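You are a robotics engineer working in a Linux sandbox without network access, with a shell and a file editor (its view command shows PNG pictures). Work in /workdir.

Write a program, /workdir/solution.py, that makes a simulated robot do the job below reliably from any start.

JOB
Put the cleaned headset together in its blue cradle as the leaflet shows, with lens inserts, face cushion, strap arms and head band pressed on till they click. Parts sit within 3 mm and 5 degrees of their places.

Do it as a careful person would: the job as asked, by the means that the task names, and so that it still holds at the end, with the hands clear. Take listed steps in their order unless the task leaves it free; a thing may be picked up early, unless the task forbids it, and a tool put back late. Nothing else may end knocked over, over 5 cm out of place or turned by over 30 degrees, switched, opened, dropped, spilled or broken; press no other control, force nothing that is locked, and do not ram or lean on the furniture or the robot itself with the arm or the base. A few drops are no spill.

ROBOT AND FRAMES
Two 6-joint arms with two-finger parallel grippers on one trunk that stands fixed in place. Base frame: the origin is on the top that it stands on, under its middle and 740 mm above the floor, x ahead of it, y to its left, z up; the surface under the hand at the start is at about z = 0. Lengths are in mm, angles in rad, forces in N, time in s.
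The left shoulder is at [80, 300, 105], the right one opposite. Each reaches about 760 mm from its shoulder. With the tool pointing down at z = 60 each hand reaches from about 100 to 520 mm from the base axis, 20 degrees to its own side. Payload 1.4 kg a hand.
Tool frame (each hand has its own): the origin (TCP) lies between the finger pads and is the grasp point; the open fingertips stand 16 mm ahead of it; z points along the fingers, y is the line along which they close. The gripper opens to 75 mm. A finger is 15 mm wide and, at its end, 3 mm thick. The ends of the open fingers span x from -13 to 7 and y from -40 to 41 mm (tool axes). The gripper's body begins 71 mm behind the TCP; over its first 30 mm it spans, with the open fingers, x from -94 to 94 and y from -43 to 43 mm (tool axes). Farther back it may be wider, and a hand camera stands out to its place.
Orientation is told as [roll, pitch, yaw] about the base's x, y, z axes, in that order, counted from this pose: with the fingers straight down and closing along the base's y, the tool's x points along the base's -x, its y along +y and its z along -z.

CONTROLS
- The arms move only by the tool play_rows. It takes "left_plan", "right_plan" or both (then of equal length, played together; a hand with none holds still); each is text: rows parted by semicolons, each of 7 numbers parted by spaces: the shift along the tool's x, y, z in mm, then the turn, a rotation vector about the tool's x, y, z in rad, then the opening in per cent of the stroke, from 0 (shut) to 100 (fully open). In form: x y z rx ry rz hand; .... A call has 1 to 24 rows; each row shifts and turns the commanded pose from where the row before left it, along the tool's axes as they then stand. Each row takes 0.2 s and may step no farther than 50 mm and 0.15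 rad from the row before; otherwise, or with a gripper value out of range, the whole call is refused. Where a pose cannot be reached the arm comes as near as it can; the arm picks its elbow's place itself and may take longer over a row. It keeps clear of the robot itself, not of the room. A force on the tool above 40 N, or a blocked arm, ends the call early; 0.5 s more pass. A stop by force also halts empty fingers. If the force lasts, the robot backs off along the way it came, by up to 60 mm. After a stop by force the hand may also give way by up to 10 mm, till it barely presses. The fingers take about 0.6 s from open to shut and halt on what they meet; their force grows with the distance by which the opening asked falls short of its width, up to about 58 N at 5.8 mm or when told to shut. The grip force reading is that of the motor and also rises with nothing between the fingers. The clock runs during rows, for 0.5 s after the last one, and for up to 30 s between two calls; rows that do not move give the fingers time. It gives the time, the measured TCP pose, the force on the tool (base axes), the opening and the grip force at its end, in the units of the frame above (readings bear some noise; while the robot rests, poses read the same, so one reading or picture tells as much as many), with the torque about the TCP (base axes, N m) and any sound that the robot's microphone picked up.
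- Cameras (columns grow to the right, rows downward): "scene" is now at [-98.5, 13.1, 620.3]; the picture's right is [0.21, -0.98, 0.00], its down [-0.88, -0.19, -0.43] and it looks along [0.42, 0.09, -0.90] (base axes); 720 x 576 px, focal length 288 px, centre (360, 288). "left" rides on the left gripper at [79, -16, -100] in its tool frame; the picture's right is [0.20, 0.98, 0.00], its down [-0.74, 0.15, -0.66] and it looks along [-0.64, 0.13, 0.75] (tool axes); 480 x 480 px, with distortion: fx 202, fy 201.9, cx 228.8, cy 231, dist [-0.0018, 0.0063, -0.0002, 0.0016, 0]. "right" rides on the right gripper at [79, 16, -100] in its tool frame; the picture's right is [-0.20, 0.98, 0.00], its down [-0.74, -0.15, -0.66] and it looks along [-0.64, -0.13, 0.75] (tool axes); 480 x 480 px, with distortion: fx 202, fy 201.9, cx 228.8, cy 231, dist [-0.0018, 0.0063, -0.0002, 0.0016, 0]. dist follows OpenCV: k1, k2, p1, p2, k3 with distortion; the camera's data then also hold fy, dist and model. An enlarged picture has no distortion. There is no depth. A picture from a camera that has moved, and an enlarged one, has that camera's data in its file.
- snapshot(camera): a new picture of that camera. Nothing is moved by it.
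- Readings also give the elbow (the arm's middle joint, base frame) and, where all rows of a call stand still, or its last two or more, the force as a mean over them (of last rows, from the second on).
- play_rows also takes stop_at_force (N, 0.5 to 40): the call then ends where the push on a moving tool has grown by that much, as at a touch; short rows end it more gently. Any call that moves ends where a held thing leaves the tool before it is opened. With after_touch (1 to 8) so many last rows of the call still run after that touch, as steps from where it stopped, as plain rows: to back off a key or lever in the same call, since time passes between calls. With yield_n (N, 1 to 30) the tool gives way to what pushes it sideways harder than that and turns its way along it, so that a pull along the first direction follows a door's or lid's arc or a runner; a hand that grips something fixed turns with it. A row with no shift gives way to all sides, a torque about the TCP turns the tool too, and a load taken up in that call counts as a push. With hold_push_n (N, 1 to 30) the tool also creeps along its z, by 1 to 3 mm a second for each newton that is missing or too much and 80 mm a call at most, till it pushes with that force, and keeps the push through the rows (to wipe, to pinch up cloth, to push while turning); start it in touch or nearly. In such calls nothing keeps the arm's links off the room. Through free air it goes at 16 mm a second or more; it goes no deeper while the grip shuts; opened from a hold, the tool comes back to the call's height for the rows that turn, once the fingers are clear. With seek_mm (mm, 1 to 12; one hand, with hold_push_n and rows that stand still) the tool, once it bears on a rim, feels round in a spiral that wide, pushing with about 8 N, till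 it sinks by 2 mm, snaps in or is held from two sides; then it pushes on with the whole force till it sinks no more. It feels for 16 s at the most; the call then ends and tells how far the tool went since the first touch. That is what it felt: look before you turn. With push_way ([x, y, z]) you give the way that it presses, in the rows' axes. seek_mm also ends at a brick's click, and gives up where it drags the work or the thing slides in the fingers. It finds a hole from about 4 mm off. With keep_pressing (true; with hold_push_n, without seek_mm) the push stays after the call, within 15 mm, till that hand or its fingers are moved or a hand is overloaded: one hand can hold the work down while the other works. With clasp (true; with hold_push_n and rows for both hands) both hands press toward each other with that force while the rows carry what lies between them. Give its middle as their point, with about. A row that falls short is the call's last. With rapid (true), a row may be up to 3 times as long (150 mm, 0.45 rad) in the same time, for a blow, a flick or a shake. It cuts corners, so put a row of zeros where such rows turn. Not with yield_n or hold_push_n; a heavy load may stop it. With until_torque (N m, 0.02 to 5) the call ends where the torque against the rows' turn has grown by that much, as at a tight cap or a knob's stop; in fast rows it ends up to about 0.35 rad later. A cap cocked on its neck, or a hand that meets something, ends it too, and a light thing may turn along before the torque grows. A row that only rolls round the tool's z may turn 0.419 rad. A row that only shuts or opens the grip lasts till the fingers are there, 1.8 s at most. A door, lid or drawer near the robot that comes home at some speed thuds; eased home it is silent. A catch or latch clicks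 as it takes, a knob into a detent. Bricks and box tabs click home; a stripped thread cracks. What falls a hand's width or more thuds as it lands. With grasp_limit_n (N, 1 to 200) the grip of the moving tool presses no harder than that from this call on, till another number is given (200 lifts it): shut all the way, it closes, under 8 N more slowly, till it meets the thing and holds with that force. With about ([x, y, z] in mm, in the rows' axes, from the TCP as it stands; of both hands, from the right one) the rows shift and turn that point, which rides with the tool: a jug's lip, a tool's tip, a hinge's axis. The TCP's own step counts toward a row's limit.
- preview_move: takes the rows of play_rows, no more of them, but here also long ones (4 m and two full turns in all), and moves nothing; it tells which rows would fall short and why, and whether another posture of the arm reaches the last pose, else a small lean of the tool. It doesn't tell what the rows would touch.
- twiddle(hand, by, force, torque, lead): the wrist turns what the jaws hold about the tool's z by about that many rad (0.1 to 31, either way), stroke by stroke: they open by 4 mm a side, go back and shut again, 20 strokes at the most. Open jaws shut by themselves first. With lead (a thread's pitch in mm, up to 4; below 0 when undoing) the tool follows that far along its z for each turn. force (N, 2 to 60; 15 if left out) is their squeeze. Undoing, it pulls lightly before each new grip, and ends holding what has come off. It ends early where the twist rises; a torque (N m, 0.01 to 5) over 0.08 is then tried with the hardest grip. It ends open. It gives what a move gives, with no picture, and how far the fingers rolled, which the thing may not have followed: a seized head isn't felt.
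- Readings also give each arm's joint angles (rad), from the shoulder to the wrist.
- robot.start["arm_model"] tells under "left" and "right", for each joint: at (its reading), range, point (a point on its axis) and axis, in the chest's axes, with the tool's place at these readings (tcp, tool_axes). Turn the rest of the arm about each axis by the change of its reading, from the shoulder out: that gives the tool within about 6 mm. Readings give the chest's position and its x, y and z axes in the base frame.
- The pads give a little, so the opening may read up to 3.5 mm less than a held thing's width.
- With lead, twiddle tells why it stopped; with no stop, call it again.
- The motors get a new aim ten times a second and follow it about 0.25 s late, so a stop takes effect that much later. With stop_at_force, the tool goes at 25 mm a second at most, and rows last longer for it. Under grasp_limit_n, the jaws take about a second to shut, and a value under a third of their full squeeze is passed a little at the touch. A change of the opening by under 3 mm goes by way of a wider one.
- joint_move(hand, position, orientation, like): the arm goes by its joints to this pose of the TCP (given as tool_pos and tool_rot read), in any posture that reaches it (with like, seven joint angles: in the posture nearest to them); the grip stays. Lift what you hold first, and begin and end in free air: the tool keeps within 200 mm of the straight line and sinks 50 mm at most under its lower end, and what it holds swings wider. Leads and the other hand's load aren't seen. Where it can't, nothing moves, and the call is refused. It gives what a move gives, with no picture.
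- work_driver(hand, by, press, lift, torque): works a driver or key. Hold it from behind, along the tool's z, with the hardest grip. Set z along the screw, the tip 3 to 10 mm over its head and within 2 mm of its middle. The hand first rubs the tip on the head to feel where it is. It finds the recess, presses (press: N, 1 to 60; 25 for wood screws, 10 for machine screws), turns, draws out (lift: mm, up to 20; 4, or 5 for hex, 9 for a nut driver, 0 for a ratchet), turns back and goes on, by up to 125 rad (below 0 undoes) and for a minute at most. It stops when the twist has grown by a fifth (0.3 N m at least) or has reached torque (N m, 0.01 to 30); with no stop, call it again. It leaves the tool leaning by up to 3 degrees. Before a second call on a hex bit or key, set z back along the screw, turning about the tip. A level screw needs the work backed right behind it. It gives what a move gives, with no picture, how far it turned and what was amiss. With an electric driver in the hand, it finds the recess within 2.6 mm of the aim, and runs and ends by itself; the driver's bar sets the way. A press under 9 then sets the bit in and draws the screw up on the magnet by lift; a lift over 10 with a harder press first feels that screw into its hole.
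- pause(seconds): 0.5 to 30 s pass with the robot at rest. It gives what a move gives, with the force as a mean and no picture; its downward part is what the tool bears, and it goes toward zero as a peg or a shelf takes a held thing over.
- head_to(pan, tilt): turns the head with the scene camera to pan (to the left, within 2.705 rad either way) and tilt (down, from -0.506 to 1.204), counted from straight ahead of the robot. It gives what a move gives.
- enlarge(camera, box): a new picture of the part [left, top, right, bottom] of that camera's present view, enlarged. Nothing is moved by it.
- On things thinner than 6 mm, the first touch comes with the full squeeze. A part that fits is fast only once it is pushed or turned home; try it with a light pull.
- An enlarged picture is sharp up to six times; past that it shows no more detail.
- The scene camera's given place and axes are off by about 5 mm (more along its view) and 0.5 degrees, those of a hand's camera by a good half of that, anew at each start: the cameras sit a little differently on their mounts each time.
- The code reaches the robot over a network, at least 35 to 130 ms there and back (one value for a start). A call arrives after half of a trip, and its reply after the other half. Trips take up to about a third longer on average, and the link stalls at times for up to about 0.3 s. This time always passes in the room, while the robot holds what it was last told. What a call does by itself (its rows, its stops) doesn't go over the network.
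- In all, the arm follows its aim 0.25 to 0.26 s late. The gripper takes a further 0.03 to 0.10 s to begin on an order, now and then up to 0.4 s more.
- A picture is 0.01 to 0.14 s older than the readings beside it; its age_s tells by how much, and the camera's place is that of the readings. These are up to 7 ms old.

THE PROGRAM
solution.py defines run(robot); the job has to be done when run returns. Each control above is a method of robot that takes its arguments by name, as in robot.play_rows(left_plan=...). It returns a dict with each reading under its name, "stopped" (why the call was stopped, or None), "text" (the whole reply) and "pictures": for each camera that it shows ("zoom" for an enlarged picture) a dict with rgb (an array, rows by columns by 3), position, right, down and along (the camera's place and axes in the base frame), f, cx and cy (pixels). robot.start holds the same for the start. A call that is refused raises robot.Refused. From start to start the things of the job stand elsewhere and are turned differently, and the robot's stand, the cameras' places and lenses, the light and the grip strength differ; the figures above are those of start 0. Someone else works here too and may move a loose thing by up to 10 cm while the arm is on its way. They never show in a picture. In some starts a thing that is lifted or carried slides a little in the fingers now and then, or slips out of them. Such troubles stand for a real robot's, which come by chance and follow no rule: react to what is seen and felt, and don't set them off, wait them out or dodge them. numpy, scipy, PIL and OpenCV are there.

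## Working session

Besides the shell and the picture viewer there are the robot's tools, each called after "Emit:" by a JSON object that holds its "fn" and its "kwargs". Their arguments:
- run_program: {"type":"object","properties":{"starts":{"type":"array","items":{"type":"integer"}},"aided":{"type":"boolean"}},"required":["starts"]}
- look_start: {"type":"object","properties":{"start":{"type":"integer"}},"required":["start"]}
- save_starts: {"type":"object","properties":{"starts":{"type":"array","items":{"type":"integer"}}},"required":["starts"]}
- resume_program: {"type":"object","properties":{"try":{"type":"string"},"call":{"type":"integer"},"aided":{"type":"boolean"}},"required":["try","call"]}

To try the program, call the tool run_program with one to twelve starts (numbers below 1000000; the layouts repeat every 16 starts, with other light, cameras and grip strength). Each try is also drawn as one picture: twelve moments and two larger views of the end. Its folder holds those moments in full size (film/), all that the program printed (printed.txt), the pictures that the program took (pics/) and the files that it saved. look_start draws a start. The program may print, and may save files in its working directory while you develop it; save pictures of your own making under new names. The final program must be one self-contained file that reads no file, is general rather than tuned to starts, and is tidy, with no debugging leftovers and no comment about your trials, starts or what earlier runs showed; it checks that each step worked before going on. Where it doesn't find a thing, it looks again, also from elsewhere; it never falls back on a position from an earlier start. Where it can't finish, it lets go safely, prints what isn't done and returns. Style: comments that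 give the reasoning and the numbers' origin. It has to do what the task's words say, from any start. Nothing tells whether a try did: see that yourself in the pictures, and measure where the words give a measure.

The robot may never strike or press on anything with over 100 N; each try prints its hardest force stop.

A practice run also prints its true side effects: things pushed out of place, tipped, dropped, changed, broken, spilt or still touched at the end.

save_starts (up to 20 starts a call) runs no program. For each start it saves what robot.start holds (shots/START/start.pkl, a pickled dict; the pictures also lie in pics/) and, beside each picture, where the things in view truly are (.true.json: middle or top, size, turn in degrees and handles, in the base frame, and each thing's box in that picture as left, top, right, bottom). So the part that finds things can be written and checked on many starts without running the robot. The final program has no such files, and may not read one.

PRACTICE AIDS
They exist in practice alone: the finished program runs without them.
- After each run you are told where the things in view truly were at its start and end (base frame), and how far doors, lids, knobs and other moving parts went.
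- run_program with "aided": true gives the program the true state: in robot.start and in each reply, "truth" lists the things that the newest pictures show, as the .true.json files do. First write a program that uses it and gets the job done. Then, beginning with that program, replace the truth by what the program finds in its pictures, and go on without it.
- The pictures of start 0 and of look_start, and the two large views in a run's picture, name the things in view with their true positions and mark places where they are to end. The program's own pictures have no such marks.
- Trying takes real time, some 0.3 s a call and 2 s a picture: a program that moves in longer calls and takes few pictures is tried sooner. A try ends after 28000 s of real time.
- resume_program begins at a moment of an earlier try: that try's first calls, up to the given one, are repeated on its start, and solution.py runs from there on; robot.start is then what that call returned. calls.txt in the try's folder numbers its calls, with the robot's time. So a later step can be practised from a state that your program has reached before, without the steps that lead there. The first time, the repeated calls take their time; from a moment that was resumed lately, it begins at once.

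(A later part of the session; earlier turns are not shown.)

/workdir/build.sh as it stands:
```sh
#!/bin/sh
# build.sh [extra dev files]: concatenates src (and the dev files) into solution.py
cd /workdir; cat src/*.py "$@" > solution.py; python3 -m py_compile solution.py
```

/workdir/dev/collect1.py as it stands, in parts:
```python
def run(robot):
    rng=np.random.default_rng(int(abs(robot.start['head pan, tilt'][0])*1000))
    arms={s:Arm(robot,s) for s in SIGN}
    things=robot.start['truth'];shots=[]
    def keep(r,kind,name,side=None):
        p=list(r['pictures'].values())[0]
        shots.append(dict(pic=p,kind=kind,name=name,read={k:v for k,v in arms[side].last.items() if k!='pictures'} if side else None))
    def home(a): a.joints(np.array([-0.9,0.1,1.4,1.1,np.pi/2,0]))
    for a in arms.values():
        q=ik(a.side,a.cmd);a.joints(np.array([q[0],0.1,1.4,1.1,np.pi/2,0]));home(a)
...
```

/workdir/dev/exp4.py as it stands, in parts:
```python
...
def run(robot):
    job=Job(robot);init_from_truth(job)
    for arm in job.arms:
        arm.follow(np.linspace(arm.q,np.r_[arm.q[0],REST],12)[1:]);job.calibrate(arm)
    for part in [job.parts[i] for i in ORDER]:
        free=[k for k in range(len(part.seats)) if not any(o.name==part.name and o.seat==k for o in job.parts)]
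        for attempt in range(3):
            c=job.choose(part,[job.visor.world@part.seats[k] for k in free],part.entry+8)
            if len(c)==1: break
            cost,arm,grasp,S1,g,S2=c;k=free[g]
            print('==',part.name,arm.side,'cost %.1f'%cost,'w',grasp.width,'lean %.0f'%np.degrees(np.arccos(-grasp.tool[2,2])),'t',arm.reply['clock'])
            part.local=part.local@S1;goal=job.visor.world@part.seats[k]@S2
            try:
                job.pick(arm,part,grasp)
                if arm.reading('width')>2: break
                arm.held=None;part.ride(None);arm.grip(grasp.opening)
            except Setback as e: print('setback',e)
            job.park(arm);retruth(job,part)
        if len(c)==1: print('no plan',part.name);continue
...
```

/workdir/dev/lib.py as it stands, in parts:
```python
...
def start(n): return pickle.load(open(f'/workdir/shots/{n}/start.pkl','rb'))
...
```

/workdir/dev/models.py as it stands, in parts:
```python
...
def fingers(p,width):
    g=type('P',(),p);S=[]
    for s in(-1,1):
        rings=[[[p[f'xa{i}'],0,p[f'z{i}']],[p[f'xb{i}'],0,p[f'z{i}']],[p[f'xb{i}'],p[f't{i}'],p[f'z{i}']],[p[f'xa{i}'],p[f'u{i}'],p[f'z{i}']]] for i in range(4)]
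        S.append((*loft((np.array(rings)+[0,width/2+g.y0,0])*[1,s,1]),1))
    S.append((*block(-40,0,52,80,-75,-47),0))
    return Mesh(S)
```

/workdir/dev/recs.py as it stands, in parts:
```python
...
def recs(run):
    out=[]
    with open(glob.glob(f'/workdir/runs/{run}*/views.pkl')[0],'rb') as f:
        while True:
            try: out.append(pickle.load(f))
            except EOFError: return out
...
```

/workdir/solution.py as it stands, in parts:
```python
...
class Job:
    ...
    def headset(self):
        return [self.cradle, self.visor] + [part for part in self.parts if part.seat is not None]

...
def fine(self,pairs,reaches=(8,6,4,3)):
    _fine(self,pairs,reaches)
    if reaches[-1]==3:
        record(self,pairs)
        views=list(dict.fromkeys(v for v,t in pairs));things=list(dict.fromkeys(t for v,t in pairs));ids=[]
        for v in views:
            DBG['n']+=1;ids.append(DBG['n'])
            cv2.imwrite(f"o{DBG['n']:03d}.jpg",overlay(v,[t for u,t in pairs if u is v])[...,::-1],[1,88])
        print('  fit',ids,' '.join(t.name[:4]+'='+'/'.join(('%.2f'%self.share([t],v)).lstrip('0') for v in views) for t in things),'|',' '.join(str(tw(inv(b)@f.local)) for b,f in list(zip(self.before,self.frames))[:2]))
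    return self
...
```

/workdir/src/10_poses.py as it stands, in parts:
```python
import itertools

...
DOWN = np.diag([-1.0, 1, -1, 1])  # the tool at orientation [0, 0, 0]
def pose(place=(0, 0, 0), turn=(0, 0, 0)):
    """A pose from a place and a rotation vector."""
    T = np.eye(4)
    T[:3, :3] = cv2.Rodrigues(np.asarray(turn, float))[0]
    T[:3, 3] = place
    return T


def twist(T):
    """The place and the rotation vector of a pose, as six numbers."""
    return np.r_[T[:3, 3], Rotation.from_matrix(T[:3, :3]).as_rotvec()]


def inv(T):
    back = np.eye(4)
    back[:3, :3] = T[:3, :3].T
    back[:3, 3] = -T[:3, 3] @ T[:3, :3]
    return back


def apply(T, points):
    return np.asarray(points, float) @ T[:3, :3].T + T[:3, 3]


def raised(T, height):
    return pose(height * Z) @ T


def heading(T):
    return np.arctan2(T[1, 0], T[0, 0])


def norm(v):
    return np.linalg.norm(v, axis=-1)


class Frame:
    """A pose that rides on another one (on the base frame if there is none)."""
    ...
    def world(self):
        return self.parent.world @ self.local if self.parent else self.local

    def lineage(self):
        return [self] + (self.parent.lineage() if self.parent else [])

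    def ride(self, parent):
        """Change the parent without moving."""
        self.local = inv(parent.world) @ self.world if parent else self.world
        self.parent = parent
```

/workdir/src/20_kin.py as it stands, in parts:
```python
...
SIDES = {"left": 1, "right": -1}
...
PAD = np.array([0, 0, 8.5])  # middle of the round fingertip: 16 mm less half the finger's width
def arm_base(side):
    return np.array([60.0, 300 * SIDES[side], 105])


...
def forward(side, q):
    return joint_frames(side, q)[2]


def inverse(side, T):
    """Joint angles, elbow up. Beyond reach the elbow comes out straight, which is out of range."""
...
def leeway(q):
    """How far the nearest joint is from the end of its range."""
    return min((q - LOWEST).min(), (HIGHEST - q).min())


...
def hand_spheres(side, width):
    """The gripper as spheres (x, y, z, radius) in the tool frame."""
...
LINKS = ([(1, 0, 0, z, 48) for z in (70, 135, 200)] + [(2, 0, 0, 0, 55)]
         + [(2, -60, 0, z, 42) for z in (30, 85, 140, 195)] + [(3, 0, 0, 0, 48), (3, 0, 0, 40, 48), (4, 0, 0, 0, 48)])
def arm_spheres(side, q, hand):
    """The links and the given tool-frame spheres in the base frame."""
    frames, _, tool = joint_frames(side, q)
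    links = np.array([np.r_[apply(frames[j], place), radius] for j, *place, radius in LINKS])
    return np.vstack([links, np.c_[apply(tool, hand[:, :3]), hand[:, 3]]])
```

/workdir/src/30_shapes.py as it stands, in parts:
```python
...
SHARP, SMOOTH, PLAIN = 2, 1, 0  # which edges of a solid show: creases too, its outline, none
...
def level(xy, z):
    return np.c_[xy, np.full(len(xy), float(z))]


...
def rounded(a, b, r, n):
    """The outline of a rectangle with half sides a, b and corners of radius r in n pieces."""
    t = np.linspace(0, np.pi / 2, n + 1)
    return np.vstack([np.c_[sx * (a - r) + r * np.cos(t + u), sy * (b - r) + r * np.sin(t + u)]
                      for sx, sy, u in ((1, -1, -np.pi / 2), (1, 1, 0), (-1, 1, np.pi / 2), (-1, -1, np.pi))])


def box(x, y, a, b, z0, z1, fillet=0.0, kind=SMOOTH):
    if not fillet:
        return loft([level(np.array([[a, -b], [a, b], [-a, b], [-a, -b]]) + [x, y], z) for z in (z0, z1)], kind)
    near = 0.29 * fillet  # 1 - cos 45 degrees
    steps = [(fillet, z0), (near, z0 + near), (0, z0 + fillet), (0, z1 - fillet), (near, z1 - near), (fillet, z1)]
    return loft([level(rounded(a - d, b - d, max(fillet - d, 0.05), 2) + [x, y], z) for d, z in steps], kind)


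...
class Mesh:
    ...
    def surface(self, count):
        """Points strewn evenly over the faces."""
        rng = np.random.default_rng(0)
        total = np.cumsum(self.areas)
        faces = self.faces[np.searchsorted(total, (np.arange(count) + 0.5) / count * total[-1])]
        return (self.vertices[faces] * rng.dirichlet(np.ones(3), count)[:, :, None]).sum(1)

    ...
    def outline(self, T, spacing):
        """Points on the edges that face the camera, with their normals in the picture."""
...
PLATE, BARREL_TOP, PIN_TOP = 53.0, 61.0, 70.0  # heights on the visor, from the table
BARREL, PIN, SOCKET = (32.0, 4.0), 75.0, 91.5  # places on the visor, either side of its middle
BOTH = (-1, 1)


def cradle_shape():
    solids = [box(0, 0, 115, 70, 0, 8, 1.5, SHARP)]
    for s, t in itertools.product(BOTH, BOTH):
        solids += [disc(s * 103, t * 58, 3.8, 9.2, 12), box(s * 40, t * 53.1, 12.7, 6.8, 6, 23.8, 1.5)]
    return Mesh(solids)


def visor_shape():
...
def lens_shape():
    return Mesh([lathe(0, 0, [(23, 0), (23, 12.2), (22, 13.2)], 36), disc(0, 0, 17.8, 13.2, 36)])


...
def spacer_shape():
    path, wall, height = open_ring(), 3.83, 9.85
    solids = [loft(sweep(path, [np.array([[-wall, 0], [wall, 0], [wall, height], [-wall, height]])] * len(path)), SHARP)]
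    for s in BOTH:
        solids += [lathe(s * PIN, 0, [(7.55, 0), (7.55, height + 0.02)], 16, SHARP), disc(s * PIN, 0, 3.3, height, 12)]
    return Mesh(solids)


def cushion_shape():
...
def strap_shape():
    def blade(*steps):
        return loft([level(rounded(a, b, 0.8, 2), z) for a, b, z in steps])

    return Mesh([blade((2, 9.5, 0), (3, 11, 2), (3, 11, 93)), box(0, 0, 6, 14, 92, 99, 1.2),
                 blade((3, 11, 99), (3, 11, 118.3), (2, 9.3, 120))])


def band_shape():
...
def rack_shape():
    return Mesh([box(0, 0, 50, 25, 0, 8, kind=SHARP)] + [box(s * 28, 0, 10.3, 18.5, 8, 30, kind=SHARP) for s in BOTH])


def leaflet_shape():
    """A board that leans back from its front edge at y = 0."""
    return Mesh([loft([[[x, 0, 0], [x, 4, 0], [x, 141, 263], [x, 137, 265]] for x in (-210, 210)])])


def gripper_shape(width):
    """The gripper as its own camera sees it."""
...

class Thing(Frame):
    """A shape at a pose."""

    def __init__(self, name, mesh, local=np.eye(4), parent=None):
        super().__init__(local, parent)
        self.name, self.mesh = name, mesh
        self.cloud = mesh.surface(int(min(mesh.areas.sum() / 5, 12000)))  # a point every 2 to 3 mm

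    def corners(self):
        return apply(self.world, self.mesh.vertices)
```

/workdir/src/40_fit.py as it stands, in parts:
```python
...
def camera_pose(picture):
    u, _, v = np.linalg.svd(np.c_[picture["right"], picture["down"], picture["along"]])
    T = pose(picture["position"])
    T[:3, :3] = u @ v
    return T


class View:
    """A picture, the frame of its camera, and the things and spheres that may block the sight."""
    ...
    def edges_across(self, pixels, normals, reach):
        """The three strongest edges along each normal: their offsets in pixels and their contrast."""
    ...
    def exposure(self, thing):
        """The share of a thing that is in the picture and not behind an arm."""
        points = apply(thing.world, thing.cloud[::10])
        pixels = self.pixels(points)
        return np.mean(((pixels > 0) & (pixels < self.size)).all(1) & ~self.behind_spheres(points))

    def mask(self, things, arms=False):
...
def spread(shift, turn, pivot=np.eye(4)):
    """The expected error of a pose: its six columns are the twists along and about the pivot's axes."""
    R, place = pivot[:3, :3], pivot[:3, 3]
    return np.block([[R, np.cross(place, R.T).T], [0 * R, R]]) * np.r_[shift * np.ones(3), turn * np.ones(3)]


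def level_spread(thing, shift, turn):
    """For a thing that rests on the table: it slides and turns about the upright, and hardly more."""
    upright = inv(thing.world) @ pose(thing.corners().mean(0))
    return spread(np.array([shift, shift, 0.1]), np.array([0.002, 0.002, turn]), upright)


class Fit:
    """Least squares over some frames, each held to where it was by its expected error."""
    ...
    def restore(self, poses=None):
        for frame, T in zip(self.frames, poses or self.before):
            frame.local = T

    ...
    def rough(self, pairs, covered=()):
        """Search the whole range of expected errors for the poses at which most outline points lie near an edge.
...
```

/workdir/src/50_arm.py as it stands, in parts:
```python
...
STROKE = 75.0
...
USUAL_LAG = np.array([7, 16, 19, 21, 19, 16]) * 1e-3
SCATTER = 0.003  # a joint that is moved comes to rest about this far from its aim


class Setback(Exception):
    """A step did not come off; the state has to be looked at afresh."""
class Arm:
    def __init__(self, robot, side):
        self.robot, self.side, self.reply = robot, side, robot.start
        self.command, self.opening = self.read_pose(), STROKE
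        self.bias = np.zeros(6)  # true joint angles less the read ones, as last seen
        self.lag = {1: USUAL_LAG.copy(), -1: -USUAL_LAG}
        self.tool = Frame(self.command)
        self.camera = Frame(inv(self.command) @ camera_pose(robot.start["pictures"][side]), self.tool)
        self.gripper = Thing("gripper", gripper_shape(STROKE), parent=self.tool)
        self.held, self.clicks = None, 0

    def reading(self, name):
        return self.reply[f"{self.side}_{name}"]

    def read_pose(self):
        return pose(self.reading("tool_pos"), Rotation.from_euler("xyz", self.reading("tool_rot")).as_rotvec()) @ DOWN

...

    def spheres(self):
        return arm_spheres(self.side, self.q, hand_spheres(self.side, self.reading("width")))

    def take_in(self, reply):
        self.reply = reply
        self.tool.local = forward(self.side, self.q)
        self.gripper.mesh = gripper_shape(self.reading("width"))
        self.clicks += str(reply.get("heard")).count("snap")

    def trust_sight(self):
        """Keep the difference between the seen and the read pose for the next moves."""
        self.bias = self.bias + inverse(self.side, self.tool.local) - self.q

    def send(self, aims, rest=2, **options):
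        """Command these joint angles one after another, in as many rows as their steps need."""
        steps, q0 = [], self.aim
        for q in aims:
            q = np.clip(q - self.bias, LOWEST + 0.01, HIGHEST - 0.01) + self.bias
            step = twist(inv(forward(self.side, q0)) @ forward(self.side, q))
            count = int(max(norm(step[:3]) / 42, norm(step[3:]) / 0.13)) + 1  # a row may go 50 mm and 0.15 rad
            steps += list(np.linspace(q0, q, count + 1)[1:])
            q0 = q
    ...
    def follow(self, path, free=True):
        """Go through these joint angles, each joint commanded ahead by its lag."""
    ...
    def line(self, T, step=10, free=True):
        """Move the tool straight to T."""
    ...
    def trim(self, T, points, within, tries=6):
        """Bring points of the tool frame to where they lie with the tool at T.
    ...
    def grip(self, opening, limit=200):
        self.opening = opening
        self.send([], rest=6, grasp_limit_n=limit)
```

```bash
cd /workdir; python3 - <<'E'
s=open('/workdir/src/30_shapes.py').read()
s=s.replace("box(0, 0, 50, 25, 0, 8, kind=SHARP)] + [box(s * 28, 0, 10.3, 18.5, 8, 30, kind=SHARP) for s in BOTH]","box(0, 0, 50, 25, 0, 8.2, kind=SHARP)] + [box(s * SLOT, 0, 11.6, 19.5, 8.2, 30.3, kind=SHARP) for s in BOTH]")
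s=s.replace("BOTH = (-1, 1)\n","SLOT, SLOT_FLOOR = 28.0, 8.0  # where the straps stand in their rack\nBOTH = (-1, 1)\n")
a=s.index('class Thing(Frame):')
s=s[:a]+'''class Thing(Frame):
    """A shape at a pose.

    marks: (colour, points) pairs by which it is found. mixups: turns about z that its colours cannot tell apart.
    """

    def __init__(self, name, mesh, parent=None, marks=(), mixups=(0,)):
        super().__init__(np.eye(4), parent)
        self.name, self.mesh, self.marks, self.mixups = name, mesh, marks, mixups
        self.cloud = mesh.surface(int(min(mesh.areas.sum() / 5, 12000)))  # a point every 2 to 3 mm
        self.rests = [np.eye(4)]  # how it may rest on the table

    def corners(self):
        return apply(self.world, self.mesh.vertices)


'''
open('/workdir/src/30_shapes.py','w').write(s)

s=open('/workdir/src/50_arm.py').read()
s=s.replace('''SCATTER = 0.003  # a joint that is moved comes to rest about this far from its aim
''','''SCATTER = 0.003  # a joint that is moved comes to rest about this far from its aim
LEVERS = np.array([450, 450, 350, 220, 200, 130])  # mm a rad, about the most that each joint moves anything
''')
s=s.replace('''        self.bias = np.zeros(6)  # true joint angles less the read ones, as last seen
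''','''        self.bias = np.zeros(6)  # true joint angles less the read ones
        self.sightings = []  # postures, each with the bias seen there
''')
s=s.replace('''        self.gripper = Thing("gripper", gripper_shape(STROKE), parent=self.tool)
        self.held, self.clicks = None, 0
''','''        self.gripper = Thing("gripper", gripper_shape(STROKE), self.tool)
        self.held, self.clicks = None, 0
        self.way_out = None  # in a tight place: the tool pose to withdraw to
''')
s=s.replace('''    def spheres(self):
        return arm_spheres(self.side, self.q, hand_spheres(self.side, self.reading("width")))
''','''    def spheres(self):
        return arm_spheres(self.side, self.q, hand_spheres(self.side, self.reading("width")))

    def load(self):
        """The hand and what it holds, as spheres in the tool frame."""
        hand = hand_spheres(self.side, max(self.opening, self.reading("width")))
        if not self.held:
            return hand
        return np.vstack([hand, np.c_[apply(self.held.local, self.held.spheres[:, :3]), self.held.spheres[:, 3]]])
''')
s=s.replace('''        self.bias = self.bias + inverse(self.side, self.tool.local) - self.q
''','''        self.bias = self.bias + inverse(self.side, self.tool.local) - self.q
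        self.sightings.append((self.q, self.bias))

    def recall(self, goal):
        """The bias changes with the posture: take it from the sightings nearest to the goal."""
        if self.sightings:
            postures, biases = np.array(self.sightings).transpose(1, 0, 2)
            self.bias = np.average(biases, 0, (norm((postures - goal) * LEVERS) ** 2 + 30 ** 2) ** -2)
            self.tool.local = forward(self.side, self.q)
''')
open('/workdir/src/50_arm.py','w').write(s)
E
cat > src/60_parts.py <<'E'
# ---------------------------------------------------------------------------
# The parts, their places, and the ways to hold them
# ---------------------------------------------------------------------------


class Grasp:
    """The tool's pose in a part's frame, the width gripped there, and how much it is disliked."""

    def __init__(self, tool, width, cost=0.0):
        self.tool, self.width, self.cost = tool, width, cost
        self.opening = min(width + 14, STROKE)


def grasps(place, acrosses, leans, width, cost=0.0):
    """The pads at a place, closing along level directions at these angles from y, the tool leaning forward.

    Upright grasps are liked best: the camera then looks down on the work.
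    """
    return [Grasp(pose(place, across * Z) @ DOWN @ pose(turn=-np.radians(lean) * Y) @ pose(-PAD), width, cost + abs(lean) / 30)
            for across in acrosses for lean in leans]


class Place(Frame):
    """Where a part can be put. entry: how far above it the part first meets its guides."""

    def __init__(self, local, parent=None, entry=0.0):
        super().__init__(local, parent)
        self.entry = entry


class Part(Thing):
    """A part of the headset.

    mates: its points that meet the guides of its seat. turns: about z, after which it looks the same.
    """

    def __init__(self, name, mesh, colour, seats, mates, turns, holds, mixups=(0,)):
        super().__init__(name, mesh, None, [(colour, mesh.surface(90))], mixups)
        self.seats, self.mates, self.holds = seats, np.array(mates, float), holds
        self.turns = [pose(turn=2 * np.pi * k / turns * Z) for k in range(turns)]
        self.spheres = np.c_[mesh.surface(120), np.full(120, 3)]
        self.clicks = True
        self.seat = None  # set once the part is home


def make_parts(visor):
    """The parts in the leaflet's order. The pads' middle is 8 mm from the fingertips' rim."""
    def seats(top, *places):
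        return [Place(pose(place), visor, top - place[2]) for place in places]

    def ring(name, mesh, colour, height, width):
        holds = grasps((0, 37, 10), [0, np.pi], flat, width)
        for s in BOTH:  # off its middle a ring is pressed on unevenly
            holds += grasps((s * 38, -37, 10), [0, np.pi], flat, width, 3)
        return Part(name, mesh, colour, seats(PIN_TOP, (0, 0, height)), [(s * PIN, 0, 0) for s in BOTH], 1, holds, (0, np.pi))

    def lens():
        part = Part("lens insert", lens_shape(), "orange", barrels, [(0, 0, 0)], 24, grasps((0, 0, 10), [0], flat, 46))
        part.marks = [("orange", part.cloud[norm(part.cloud[:, :2]) > 18][::10])]
        return part

    def strap():
        part = Part("strap arm", strap_shape(), "white", sockets, [(0, 0, 0)], 2,
                    grasps((0, 0, 110.5), [np.pi / 2], steep, 6) + grasps((0, 0, 110.5), [0], steep, 22, 1),
                    np.arange(6) * np.pi / 6)
        part.rests = [pose(SLOT_FLOOR * Z)]
        return part

    # The wrist cannot point straight down at the height of the straps' tips, so there the tool has to lean.
    flat, steep = (0, 15, 30, -15), (0, 10, 20, 28, 36, 44, 52, 60)
    barrels = seats(BARREL_TOP, *[(s * BARREL[0], BARREL[1], PLATE) for s in BOTH])
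    sockets = seats(PLATE, *[(s * SOCKET, 0, 23) for s in BOTH])
    spacer = ring("spacer frame", spacer_shape(), "grey", PLATE, 7.7)
    spacer.clicks = False
    cushion = ring("face cushion", cushion_shape(), "black", PLATE + 10, 12.6)
    band = Part("head band", band_shape(), "white", seats(143, (0, 0, 122)), [(s * SOCKET, 0, 0) for s in BOTH], 2,
                grasps((0, 0, 80), [0], steep, 33.5) + grasps((0, 0, 86.5), [np.pi / 2], steep, 61.8, 1.5))
    return [lens(), lens(), spacer, cushion, strap(), strap(), band]


E
rm src/60_plan.py
cat > src/70_find.py <<'E'
# ---------------------------------------------------------------------------
# Finding: where in a picture a thing may be, by its colours and shape
# ---------------------------------------------------------------------------

CELL, RIM = 4, 32  # maps of the table have cells of 4 mm, and a rim of cells as wide as half the longest thing
TABLE = np.stack(np.meshgrid(*(np.arange(low - RIM * CELL, high + RIM * CELL, CELL)
                               for low, high in ((-40, 640), (-720, 720))), indexing="ij"), -1)  # all that is in reach
AROUND = {"orange": 41, "blue": 101, "black": 17, "grey": 11, "white": 17}  # cells: a few times a thing's thickness


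def colours(view):
    """How much each pixel looks like each material, from 0 to 1.

    Colours are ratios to the table's wood, which cancels the light and the camera's cast. In logarithms,
    red over green is +0.4 on the lens rings and -0.5 on the cradle; blue over red is +0.6 on all grey
    things; brightness is -0.6 on the cushion, about 0 on the spacer and +0.3 or more on straps and band.
    """
    def ramp(values, none, full):
        return np.clip((values - none) / (full - none), 0, 1)

    r, g, b = np.log(view.smooth + 8).transpose(2, 0, 1)
    tones = np.array([r - g, b - r, (r + g + b) / 3])
    wood = tones[1] <= max(-0.2, tones[1].min())
    red, blue, light = tones - np.median(tones[:, wood], axis=1)[:, None, None]
    cradle = ramp(red, -0.3, -0.42) * ramp(blue, 0.6, 0.9)
    grey = ramp(blue, 0.15, 0.5) * (1 - cradle)
    return {"orange": ramp(red, 0.1, 0.3), "blue": cradle, "black": grey * ramp(light, -0.1, -0.45),
            "grey": grey * ramp(light, -0.7, -0.4), "white": grey * ramp(light, -0.25, 0.15),
            "wood": ramp(np.abs(blue), 0.4, 0.25) * ramp(np.abs(red), 0.2, 0.1)}


def laid_flat(view, image, height):
    """An image of the view as a map of the level plane at this height; 0 where that is out of sight."""
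    at = view.pixels(np.dstack([TABLE, np.full(TABLE.shape[:2], height)])) - 0.5
    return cv2.remap(np.float32(image), np.float32(np.clip(at, -9, 9999)), None, cv2.INTER_LINEAR)


def candidates(view, marks, covered):
    """The likeliest level poses of a thing with these marks, best first.

    The picture is laid flat at each height of the thing. A pose scores where its marks fall on their
    colour more than their surroundings do. A thing in full sight scores 0.3 or more.
    """
    clear, likeness = 1 - view.mask(covered, True), colours(view)
    reach = max(norm(points[:, :2]).max() for _, points in marks)
    yaws = np.arange(0, 2 * np.pi, 1.5 * CELL / reach)
    rows, columns = np.array(TABLE.shape[:2]) - 2 * RIM
    scores = np.zeros((len(yaws), rows, columns), np.float32)
    for colour, points in marks:
        heights, around = np.round(points[:, 2] / 6) * 6, (AROUND[colour],) * 2
        for z in set(heights):
            value, seen = laid_flat(view, likeness[colour] * clear, z), laid_flat(view, clear, z)
            layer = (value - seen * cv2.blur(value, around) / (cv2.blur(seen, around) + 0.01)) / len(points) / len(marks)
            for score, yaw in zip(scores, yaws):
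                for i, j, _ in np.round(apply(pose(turn=yaw * Z), points[heights == z]) / CELL).astype(int) + RIM:
                    score += layer[i:i + rows, j:j + columns]
    best, found = scores.max(0), []
    while len(found) < 4 and best.max() > 0.15:
        i, j = np.unravel_index(best.argmax(), best.shape)
        found.append((best[i, j], pose([*TABLE[i + RIM, j + RIM], 0], yaws[scores[:, i, j].argmax()] * Z)))
        best[max(i - 9, 0):i + 10, max(j - 9, 0):j + 10] = 0
    return found


E
cat > src/75_scene.py <<'E'
# ---------------------------------------------------------------------------
# The scene: what is known to be where, and the looks that tell it
# ---------------------------------------------------------------------------

GOOD = 0.65  # share of an outline on edges: a right fit has 0.8 or more, a wrong one 0.55 or less


class Scene:
    """An eye is an arm, for the camera on its hand, or None for the head's."""

    def __init__(self, robot):
        self.robot = robot
        self.arms = [Arm(robot, side) for side in SIDES]
        self.head = Frame(np.eye(4), Frame(camera_pose(robot.start["pictures"]["scene"])))
        plate = cradle_shape().surface(200)
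        self.cradle = Thing("cradle", cradle_shape(), None,
                            [("blue", plate[(np.abs(plate[:, :2]) > [88, 50]).any(1)]),
                             ("black", level(rounded(68, 34, 20, 6), PLATE))], (0, np.pi))
        self.visor = Thing("headset visor", visor_shape(), self.cradle)
        self.leaflet, self.rack = Thing("leaflet", leaflet_shape()), Thing("slotted block", rack_shape())
        self.parts = make_parts(self.visor)
        self.known = []
        self.bare = np.zeros(TABLE.shape[:2], bool)  # where the head has seen bare wood

    def group(self, thing):
        """A thing with all that rides on it."""
        return [other for other in [self.cradle, self.visor, self.rack] + self.parts if thing in other.lineage()]

    def loose(self):
        return [thing for thing in self.known if thing.parent is None and thing not in (self.cradle, self.leaflet)]

    def missing(self):
        """Large and tall things come first: once found they are masked, and no smaller one is taken for them."""
        return [thing for thing in [self.cradle] + self.parts[::-1] if thing not in self.known]

    def forget(self, thing):
        self.known = [other for other in self.known if other is not thing]
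        thing.ride(None)

    def view(self, eye, things=(), margin=0):
        """A picture, enlarged round these things with a margin in mm."""
        name, camera = (eye.side, eye.camera) if eye else ("scene", self.head)
        plain = View(self.robot.start["pictures"][name], camera)
        low, high = np.zeros(2), plain.size
        if things:
            points = np.vstack([thing.corners() for thing in things])
            pixels = np.clip(plain.pixels(points), 0, plain.size)
            margin *= plain.f / norm(points.mean(0) - camera.world[:3, 3])
            # Keep the picture's own proportions, and enlarge no more than five times.
            half = plain.size * np.clip((np.ptp(pixels, axis=0) / 2 + margin) / plain.size, 0.1, 0.5).max()
            middle = np.clip((pixels.min(0) + pixels.max(0)) / 2, half, plain.size - half)
            low, high = middle - half, middle + half
        picture = self.robot.enlarge(camera=name, box=[int(round(v)) for v in (*low, *high)])["pictures"]["zoom"]
        spheres = np.vstack([arm.spheres() + [0, 0, 0, 4] for arm in self.arms if arm is not eye])
        return View(picture, camera, self.known + ([eye.gripper] if eye else []), spheres)

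    def calibrate(self, arm):
        """Find where the hand's camera really sits, from the open fingers in its picture."""
        pairs = [(self.view(arm), arm.gripper)]
        Fit({arm.camera: spread(2.5, 0.005)}).rough(pairs).fine(pairs)

    # ----- finding things

    def confirm(self, eye, thing, guesses, doubt):
        """Try these poses on an enlarged picture and keep the best. Tells its share, or None if it is hidden."""
        shapes, before = self.group(thing) or [thing], thing.local
        thing.local = guesses[0]
        view = self.view(eye, shapes, 15 + 2 * doubt)
        view.things += [shape for shape in shapes if shape not in view.things]
        pairs, results = [(view, shape) for shape in shapes], []
        for guess in guesses if view.exposure(thing) > 0.55 else []:
            thing.local = guess
            free = {thing: level_spread(thing, doubt, doubt / 60)}
            if eye:
                free[eye.tool] = spread(4, 0.015)
            elif thing is self.cradle:  # its known size and level plate also tell the head's true height and tilt
                free[self.head] = spread(np.array([4, 4, 8]), 0.008)
            fit = Fit(free).rough(pairs, view.things).fine(pairs)
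            results.append((fit.share(shapes), fit.poses()))
            fit.restore()
        thing.local = before
        if not results:
            return None
        share, poses = max(results, key=lambda result: result[0])
        if share > GOOD:
            fit.restore(poses)
            if eye:
                eye.trust_sight()
        return share

    def look_round(self, eye):
        """Search one picture for all that is missing."""
        view = self.view(eye)
        own = [eye.gripper] if eye else []
        if not eye:
            self.bare |= laid_flat(view, colours(view)["wood"], 0) > 0.5
        for thing in self.missing():
            if self.cradle not in self.known and (eye or thing is not self.cradle):
                return  # the cradle comes first, and from the head, which is set right on it
            found = [(score, T, rest) for rest in thing.rests for score, T in candidates(
                view, [(colour, apply(rest, points)) for colour, points in thing.marks], self.known + own)]
            for _, T, rest in sorted(found, key=lambda one: -one[0])[:4]:
                if (self.confirm(eye, thing, [T @ pose(turn=a * Z) @ rest for a in thing.mixups], 8) or 0) > GOOD:
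                    self.known += self.group(thing)
                    break
            if self.cradle in self.known and self.leaflet not in self.known:
                self.find_leaflet(view)
        self.find_rack()

    def find_leaflet(self, view):
        """The leaflet stands behind the cradle and faces the same way."""
        self.leaflet.local = self.cradle.world @ pose(190 * Y)
        pairs, front = [(view, self.leaflet)], inv(self.leaflet.local) @ self.leaflet.local
        Fit({self.leaflet: spread(np.array([55, 28, 0.1]), np.array([0.002, 0.002, 0.05]), front)}).rough(pairs).fine(pairs)
        self.known.append(self.leaflet)

    def find_rack(self):
        """The rack is under the straps; two of them also tell the direction of its slots."""
        straps = [part for part in self.loose() if part.name == "strap arm" and part.world[2, 2] > 0.9]
        if self.rack in self.known or not straps:
            return
        guesses = [straps[0].world @ pose([s * SLOT, 0, -SLOT_FLOOR]) for s in BOTH]
        if len(straps) == 2:
            first, second = (strap.world[:3, 3] * [1, 1, 0] for strap in straps)
            guesses = [pose((first + second) / 2, np.arctan2(*(second - first)[1::-1]) * Z)]
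            for strap in straps:
                strap.local = pose(strap.world[:3, 3], heading(guesses[0]) * Z)
        self.rack.local = guesses[0]
        if (self.confirm(None, self.rack, guesses, 3) or 0) > GOOD or len(straps) == 2:
            self.known.append(self.rack)

    def review(self):
        """See whether the loose parts are still where they were: someone else works here too."""
        for thing in self.loose():
            if thing is not self.rack and (self.confirm(None, thing, [thing.local], 3) or 1) < GOOD:
                self.forget(thing)

    # ----- measuring a hand against the things

    def feel(self, arm, view=None):
        """Measure how the held part lies in the fingers. It can slide along the pads and turn about their axis."""
        part = arm.held
        pairs = [(view or self.view(arm, [part], 20), part)]
        for slide in (1.5, 8):
            fit = Fit({part: spread(np.array([slide, 1, slide]), np.array([0.025, slide / 45, 0.025]), inv(part.local) @ pose(PAD))})
            if fit.rough(pairs, [arm.gripper]).fine(pairs).share([part]) > GOOD:
                return
            fit.restore()
        raise Setback(f"the {part.name} cannot be made out in the fingers")

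    def sight(self, arm, target, doubt, cross=False):
        """Correct the hand's pose, doubtful by so many mm, from the target and its neighbours in the hand's picture.

        With cross, the head's picture of the held part and the target counts too.
        """
        shapes, held = self.group(target), [arm.held] if arm.held else []
        near = self.view(arm, shapes + held, 12 + 3 * doubt)
        if held:
            self.feel(arm, near)
        around = [(near, thing) for thing in self.known if thing not in held + [self.leaflet] and near.exposure(thing) > 0.05]
        pairs = around + [(near, part) for part in held]
        free = {thing: level_spread(thing, 2, 0.04) for _, thing in around if thing in self.loose()}
        for strap in [thing for thing in free if thing.name == "strap arm"]:
            free[strap] = spread(np.array([2, 2, 0.3]), np.array([0.02, 0.02, 0.06]))  # it can lean in its slot
        free.update({part: spread(0.5, 0.01) for part in held})
        free[self.visor] = level_spread(self.visor, 0.2, 0.003)  # it has a little play in the cradle
        if cross:
            far = self.view(None, shapes + held, 15)
            pairs += [(far, thing) for thing in shapes + held]
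            free[self.head] = spread(0.3, 0.0005)
        for slack in (doubt, 2 * doubt + 2):
            tool = {arm.tool: spread(slack, slack / 250)}
            fit = Fit({**tool, **free})
            Fit(tool).rough(around, held + [arm.gripper])
            if target in free:
                Fit({**tool, target: free[target]}).rough([(near, target)], near.things)
            if fit.fine(pairs).share(shapes, near) > GOOD:
                arm.trust_sight()
                return
            fit.restore()
        if target in self.loose():
            self.forget(target)
        raise Setback(f"the {target.name} is not seen where it should be")


E
cat > src/77_plan.py <<'E'
# ---------------------------------------------------------------------------
# Planning: which arm, which grasp, which way
# ---------------------------------------------------------------------------

MAST, WALL = 65, 380  # room for the head's mast round the origin; the wall stands farther than this behind the visor
BACK_OFF = pose(-25 * Z)  # from a grasp to where the fingers are clear of the part
LIFT = 28  # takes a strap out of its slot, which is 22 mm deep
FOLDED = np.array([-0.45, 1.9, 1.3, np.pi / 2, 0])  # an arm without its first joint; the hand is then 175 mm up
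PARKED = np.r_[-0.25, FOLDED]


def lifted(q, by):
    """The arm swung up at the shoulder, which unlike a straight lift never runs the wrist into its stop."""
    return q - [0, by, 0, 0, 0, 0]


class Room:
    """What an arm has to keep clear of, with the other arm parked or where it is."""

    def __init__(self, scene, arm, without=None, parked=False):
        other = scene.arms[arm is scene.arms[0]]
        self.arm, self.side = arm, arm.side
        self.other = arm_spheres(other.side, PARKED, other.load()) if parked else other.spheres()
        self.to_cradle = inv(scene.cradle.world)
        self.headset = np.vstack([apply(thing.world, thing.cloud[::40]) for thing in scene.group(scene.cradle)])
        self.tree = cKDTree(np.vstack([apply(thing.world, thing.cloud) for thing in scene.known if thing is not without]))

    def gaps(self, spheres):
        """Each sphere's distance from the nearest thing. The links come first, as from arm_spheres."""
        centres = spheres[..., :3]
        gap = np.minimum.reduce([
            self.tree.query(centres, distance_upper_bound=100)[0], centres[..., 2],
            WALL - apply(self.to_cradle, centres)[..., 1], norm(centres[..., :2]) - MAST,
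            (norm(centres[..., None, :] - self.other[:, :3]) - self.other[:, 3]).min(-1) - 25])
        own_foot = norm(centres - arm_base(self.side) + 30 * Z) - 75
        gap[..., len(LINKS):] = np.minimum(gap, own_foot)[..., len(LINKS):]
        return gap - spheres[..., 3]

    def handling(self, place, turn, grasp, margin=0.06):
        """How awkward it is to take up or put down a part at a place; inf if it cannot be done.

        Joints near their ends count, and things near the arm. The margin in rad is for the bias
        that is yet to be seen and for the command's lead.
        """
        tool = place.world @ turn @ grasp.tool
        qs = [inverse(self.side, T) for T in (tool, tool @ BACK_OFF, raised(tool, place.entry + 8))]
        tightest = min(leeway(q - self.arm.bias) for q in qs)
        if tightest < margin:
            return np.inf
        hand = hand_spheres(self.side, grasp.width + 6)
        spheres = np.array([arm_spheres(self.side, q, hand) for q in qs])
        gaps = self.gaps(spheres)
        if gaps.min() < 0:
            return np.inf
        # The fingertips are placed by sight; farther from them an error of angle adds up.
        wanted = np.minimum(1.5 + 0.12 * norm(spheres[0, :, :3] - apply(tool, PAD)), 30)
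        strain = max(0, 0.25 - tightest) * 12 + max(0, (wanted - gaps).max()) / 3
        if place.parent:  # a seat is found by sight, so the hand's camera has to see enough of the headset
            seen = apply(inv(raised(tool, place.entry) @ self.arm.camera.local), self.headset)
            strain += max(0, 4 - 16 * np.mean(np.abs(seen[:, :2]).max(1) < 1.05 * seen[:, 2]))
        return strain

    def best_turn(self, part, place, grasp, margin=0.06):
        return min(((self.handling(place, turn, grasp, margin), turn) for turn in part.turns), key=lambda one: one[0])

    def route(self, start, goal):
        """Joint angles from start to goal: the shortest of some ways up, across and down that keeps 30 mm clear."""
        def folded(q, posture):
            return np.r_[q[0], posture, q[4:]]

        def tucked(q, posture):
            return np.r_[q[0], posture, np.pi / 2, 0]

        def travel(way):
            return norm(np.diff(way, axis=0) * LEVERS)

        postures = [(-0.1, 1.7, 1.25), (-0.45, 1.9, 1.3), (-0.3, 1.5, 1.35), (-0.7, 2.0, 1.2), (-0.7, 1.6, 1.35),
                    (0.1, 1.2, 1.35), (-0.9, 2.3, 1.3)]
        ways = [[start, lifted(start, a), lifted(goal, b), goal] for a, b in itertools.product((0, 0.12, 0.3, 0.5), repeat=2)]
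        ways += [[start, lifted(start, a), form(start, p), form(goal, p), lifted(goal, b), goal]
                 for a, b in itertools.product((0, 0.2), repeat=2) for p in postures for form in (folded, tucked)]
        hand = self.arm.load()
        ends = self.gaps(np.array([arm_spheres(self.side, q, hand) for q in (start, goal)]))
        best = (np.inf, None)
        for way in sorted(ways, key=lambda way: travel(way).sum()):
            if any(leeway(q) < min(0.06, leeway(start), leeway(goal)) for q in way):
                continue
            path = np.vstack([np.linspace(a, b, int(length / 22) + 2)[1:]
                              for a, b, length in zip(way, way[1:], travel(way)) if length > 0] + [goal])
            spheres = np.array([arm_spheres(self.side, q, hand) for q in np.vstack([start, path])])
            # Near its ends the path need only be as clear as they are.
            wanted = np.minimum.reduce([np.full(spheres.shape[:2], 30.0)]
                                       + [gap - 3 + 0.3 * norm(spheres[..., :3] - end[:, :3])
                                          for gap, end in zip(ends, spheres[[0, -1]])])
            short = (wanted - self.gaps(spheres)).max()
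            if short <= 0:
                return path
            if short < best[0]:
                best = (short, path)
        if best[0] > 18:
            raise Setback(f"{self.side} arm: no clear way")
        return best[1]


class Planner:
    def __init__(self, scene):
        self.scene = scene
        self.failures = collections.Counter()  # by arm and grasp, so that a second try is a different one

    def free_seats(self, part):
        return [seat for seat in part.seats if all(other.seat is not seat for other in self.scene.parts)]

    def rooms(self, part):
        return {arm: Room(self.scene, arm, part, True) for arm in self.scene.arms}

    def options(self, part, place, rooms):
        """The strain of each arm and grasp that can handle the part at a place."""
        strains = {(arm, grasp): room.best_turn(part, place, grasp)[0] + (grasp.cost + 1.5 * self.failures[arm, grasp]) / 2
                   for arm, room in rooms.items() for grasp in part.holds}
        return {key: strain for key, strain in strains.items() if strain < np.inf}

    def direct(self, part):
        """For each free seat, the cost, arm and grasp of the best way to take the part straight there."""
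        rooms, plans = self.rooms(part), []
        takes = self.options(part, Place(part.world, None, LIFT - 8), rooms)
        for seat in self.free_seats(part):
            puts = self.options(part, seat, rooms)
            plans.append(min([(takes[key] + puts[key], *key, seat) for key in takes if key in puts]
                             + [(DETOUR, None, None, seat)], key=lambda plan: plan[0]))
        return plans

    def plan(self, parts):
        """Which of these like parts to take, with which arm and grasp, and where to."""
        plans = []
        for part in parts:
            for cost, arm, grasp, seat in self.direct(part):
                before, part.local, part.seat = part.local, seat.world, seat
                cost += sum(self.direct(other)[0][0] for other in parts if other is not part)
                part.local, part.seat = before, None
                plans.append((cost, part, arm, grasp, seat))
        _, part, arm, grasp, seat = min(plans, key=lambda plan: plan[0])
        if arm:
            return part, arm, grasp, seat
        takes = self.options(part, Place(part.world, None, LIFT - 8), self.rooms(part))
        for arm, grasp in sorted(takes, key=takes.get)[:6]:
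            stop = self.stopover(part, arm, grasp, [seat])
            if stop:
                return part, arm, grasp, stop
        raise Setback(f"the {part.name} cannot be brought to its place")

    def stops(self, part):
        """Where a part can be set down for a new grip: a strap in a slot or loosely in a socket, others on bare wood."""
        scene = self.scene
        if part.name == "strap arm":
            places = [Place(raised(seat.local, 9), seat.parent, seat.entry - 9) for seat in self.free_seats(part)]
            places += [Place(pose([s * SLOT, 0, SLOT_FLOOR]), scene.rack, 22) for s in BOTH if scene.rack in scene.known]
            return [place for place in places
                    if all(norm(other.world[:3, 3] - place.world[:3, 3]) > 15 for other in scene.parts if other is not part)]
        # A gap in the wood as narrow as a part is the part itself, or its shadow; the known things are checked below.
        bare = cv2.morphologyEx(np.uint8(scene.bare), cv2.MORPH_CLOSE, np.ones((15, 15), np.uint8))
        inside = cv2.distanceTransform(bare, cv2.DIST_L2, 3) * CELL
        room, places = Room(scene, scene.arms[0], part, True), []
        for x, y, k in itertools.product(range(140, 480, 55), range(-495, 500, 55), range(12 // min(len(part.turns), 12))):
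            T = pose([x, y, 0], k * np.pi / 6 * Z)
            points = apply(T, part.spheres[::4, :3])
            i, j = np.round((points[:, :2] - TABLE[0, 0]) / CELL).astype(int).T
            if (inside[i, j].min() > 30 and room.tree.query(points, distance_upper_bound=50)[0].min() > 30
                    and min(norm(points[:, :2] - arm_base(side)[:2]).min() for side in SIDES) > 120):
                places.append(Place(T))
        return places

    def stopover(self, part, arm, grasp, seats):
        """The best place where this arm can set the part down so that either arm can take it on to a seat."""
        rooms, best = self.rooms(part), (np.inf, None)
        onward = sorted([(strain, *key) for seat in seats for key, strain in self.options(part, seat, rooms).items()],
                        key=lambda one: one[0])[:8]
        for stop in self.stops(part):
            cost = norm(stop.world[:2, 3] - part.world[:2, 3]) / 300
            if cost < best[0]:
                cost += rooms[arm].best_turn(part, stop, grasp)[0]
            for strain, second_arm, second_grasp in onward:
                if cost + strain < best[0]:
                    again = rooms[second_arm].best_turn(part, Place(stop.world, None, LIFT - 8), second_grasp, 0.12)[0]
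                    best = min(best, (cost + strain + again, stop), key=lambda one: one[0])
        return best[1]


E
sed -i 's/^PARKED = np.r_\[-0.25, FOLDED\]/&\nDETOUR = 9  # the cost of setting a part down on the way, against that of an awkward grasp/' src/77_plan.py
sed -i 's/^import itertools/import collections\nimport itertools/' src/10_poses.py
cat > src/80_job.py <<'E'
# ---------------------------------------------------------------------------
# The job
# ---------------------------------------------------------------------------


class Job:
    def __init__(self, robot):
        self.robot, self.scene = robot, Scene(robot)
        self.planner = Planner(self.scene)

    # ----- moving through free air

    def travel(self, arm, goal):
        arm.recall(goal)
        arm.follow(Room(self.scene, arm, arm.held).route(arm.q, goal))

    def swing(self, arm, first_joint):
        goal = np.r_[first_joint, FOLDED]
        if np.abs(arm.q - goal).max() < 0.1:
            return
        if self.scene.known:
            self.travel(arm, goal)
        else:
            arm.follow(np.linspace(arm.q, goal, 12)[1:])

    def park(self, arm):
        self.swing(arm, PARKED[0])

    def approach(self, arm, tool, target):
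        """Come down to a tool pose, given as a function, looking at the target on the way.

        Before the first look the hand may be 20 mm from where it is read, so that is taken 25 mm clear of everything.
        """
        room, q = Room(self.scene, arm, arm.held), inverse(arm.side, tool())
        lift = max(np.arange(0.06, 0.45, 0.03),
                   key=lambda by: min(room.gaps(arm_spheres(arm.side, lifted(q, by), arm.load())).min(), 25) - 10 * by)
        self.travel(arm, lifted(q, lift))
        arm.way_out = arm.tool.local
        for doubt, end in ((7, lift / 2), (2, 0)) if lift > 0.13 else ((7, 0),):
            if target:
                self.scene.sight(arm, target, doubt)
            arm.follow(np.linspace(arm.q, lifted(inverse(arm.side, tool()), end), 6)[1:])

    def withdraw(self, arm):
        way_out, arm.way_out = arm.way_out, None
        if way_out is not None:
            arm.line(way_out, 6)

    # ----- finding

    def get_ready(self):
        """Fold the arms out of the head's sight, find everything, and let each hand take its bearings on the cradle."""
        for arm in self.scene.arms:
            up = lifted(arm.q, 0.3)
            arm.follow(np.vstack([np.linspace(arm.q, up, 5)[1:], np.linspace(up, np.r_[up[0], FOLDED], 10)[1:]]))
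            self.scene.calibrate(arm)
            self.park(arm)
        self.find([self.scene.cradle], [None])
        self.find(self.scene.parts, [None], False)
        for arm in self.scene.arms:
            x, y, _ = self.scene.cradle.world[:3, 3] - arm_base(arm.side)
            self.swing(arm, np.clip(-SIDES[arm.side] * np.arctan2(y, x) - 0.3, -0.8, 0.7))
            with contextlib.suppress(Setback):
                self.scene.sight(arm, self.scene.cradle, 10)
            self.park(arm)

    def find(self, wanted, eyes, insist=True):
        """Look for the wanted things, and while one is missing again with the arms swung elsewhere."""
        scene = self.scene
        for first_joint in (None, 0.7, -1.1, 0.2, -0.7):
            if all(thing in scene.known for thing in wanted):
                break
            for arm in scene.arms if first_joint is not None else []:
                with contextlib.suppress(Setback):
                    self.swing(arm, first_joint)
            for eye in eyes:
                if any(thing not in scene.known for thing in wanted):
                    scene.look_round(eye)
        for arm in scene.arms:
            self.park(arm)
        lacking = [thing.name for thing in wanted if thing not in scene.known]
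        if lacking and insist:
            raise Setback("not found: " + ", ".join(lacking))

    # ----- taking up

    def pick(self, arm, part, grasp):
        scene = self.scene
        turn = Room(scene, arm, part).best_turn(part, Place(part.world, None, LIFT - 8), grasp)[1]
        part.local = part.local @ turn

        def tool(back):
            return part.world @ grasp.tool @ pose(-back * Z)

        arm.opening = grasp.opening
        self.approach(arm, lambda: tool(25), part)
        arm.way_out = tool(25)
        for back in (5, 0):
            scene.sight(arm, part, 2)
            arm.line(tool(back), 6)
        arm.trim(tool(0), [PAD], 1.0, 3)
        arm.grip(0)
        # The pads give by up to 3.5 mm; on a strap they may have caught the collar, which is 6 mm thicker.
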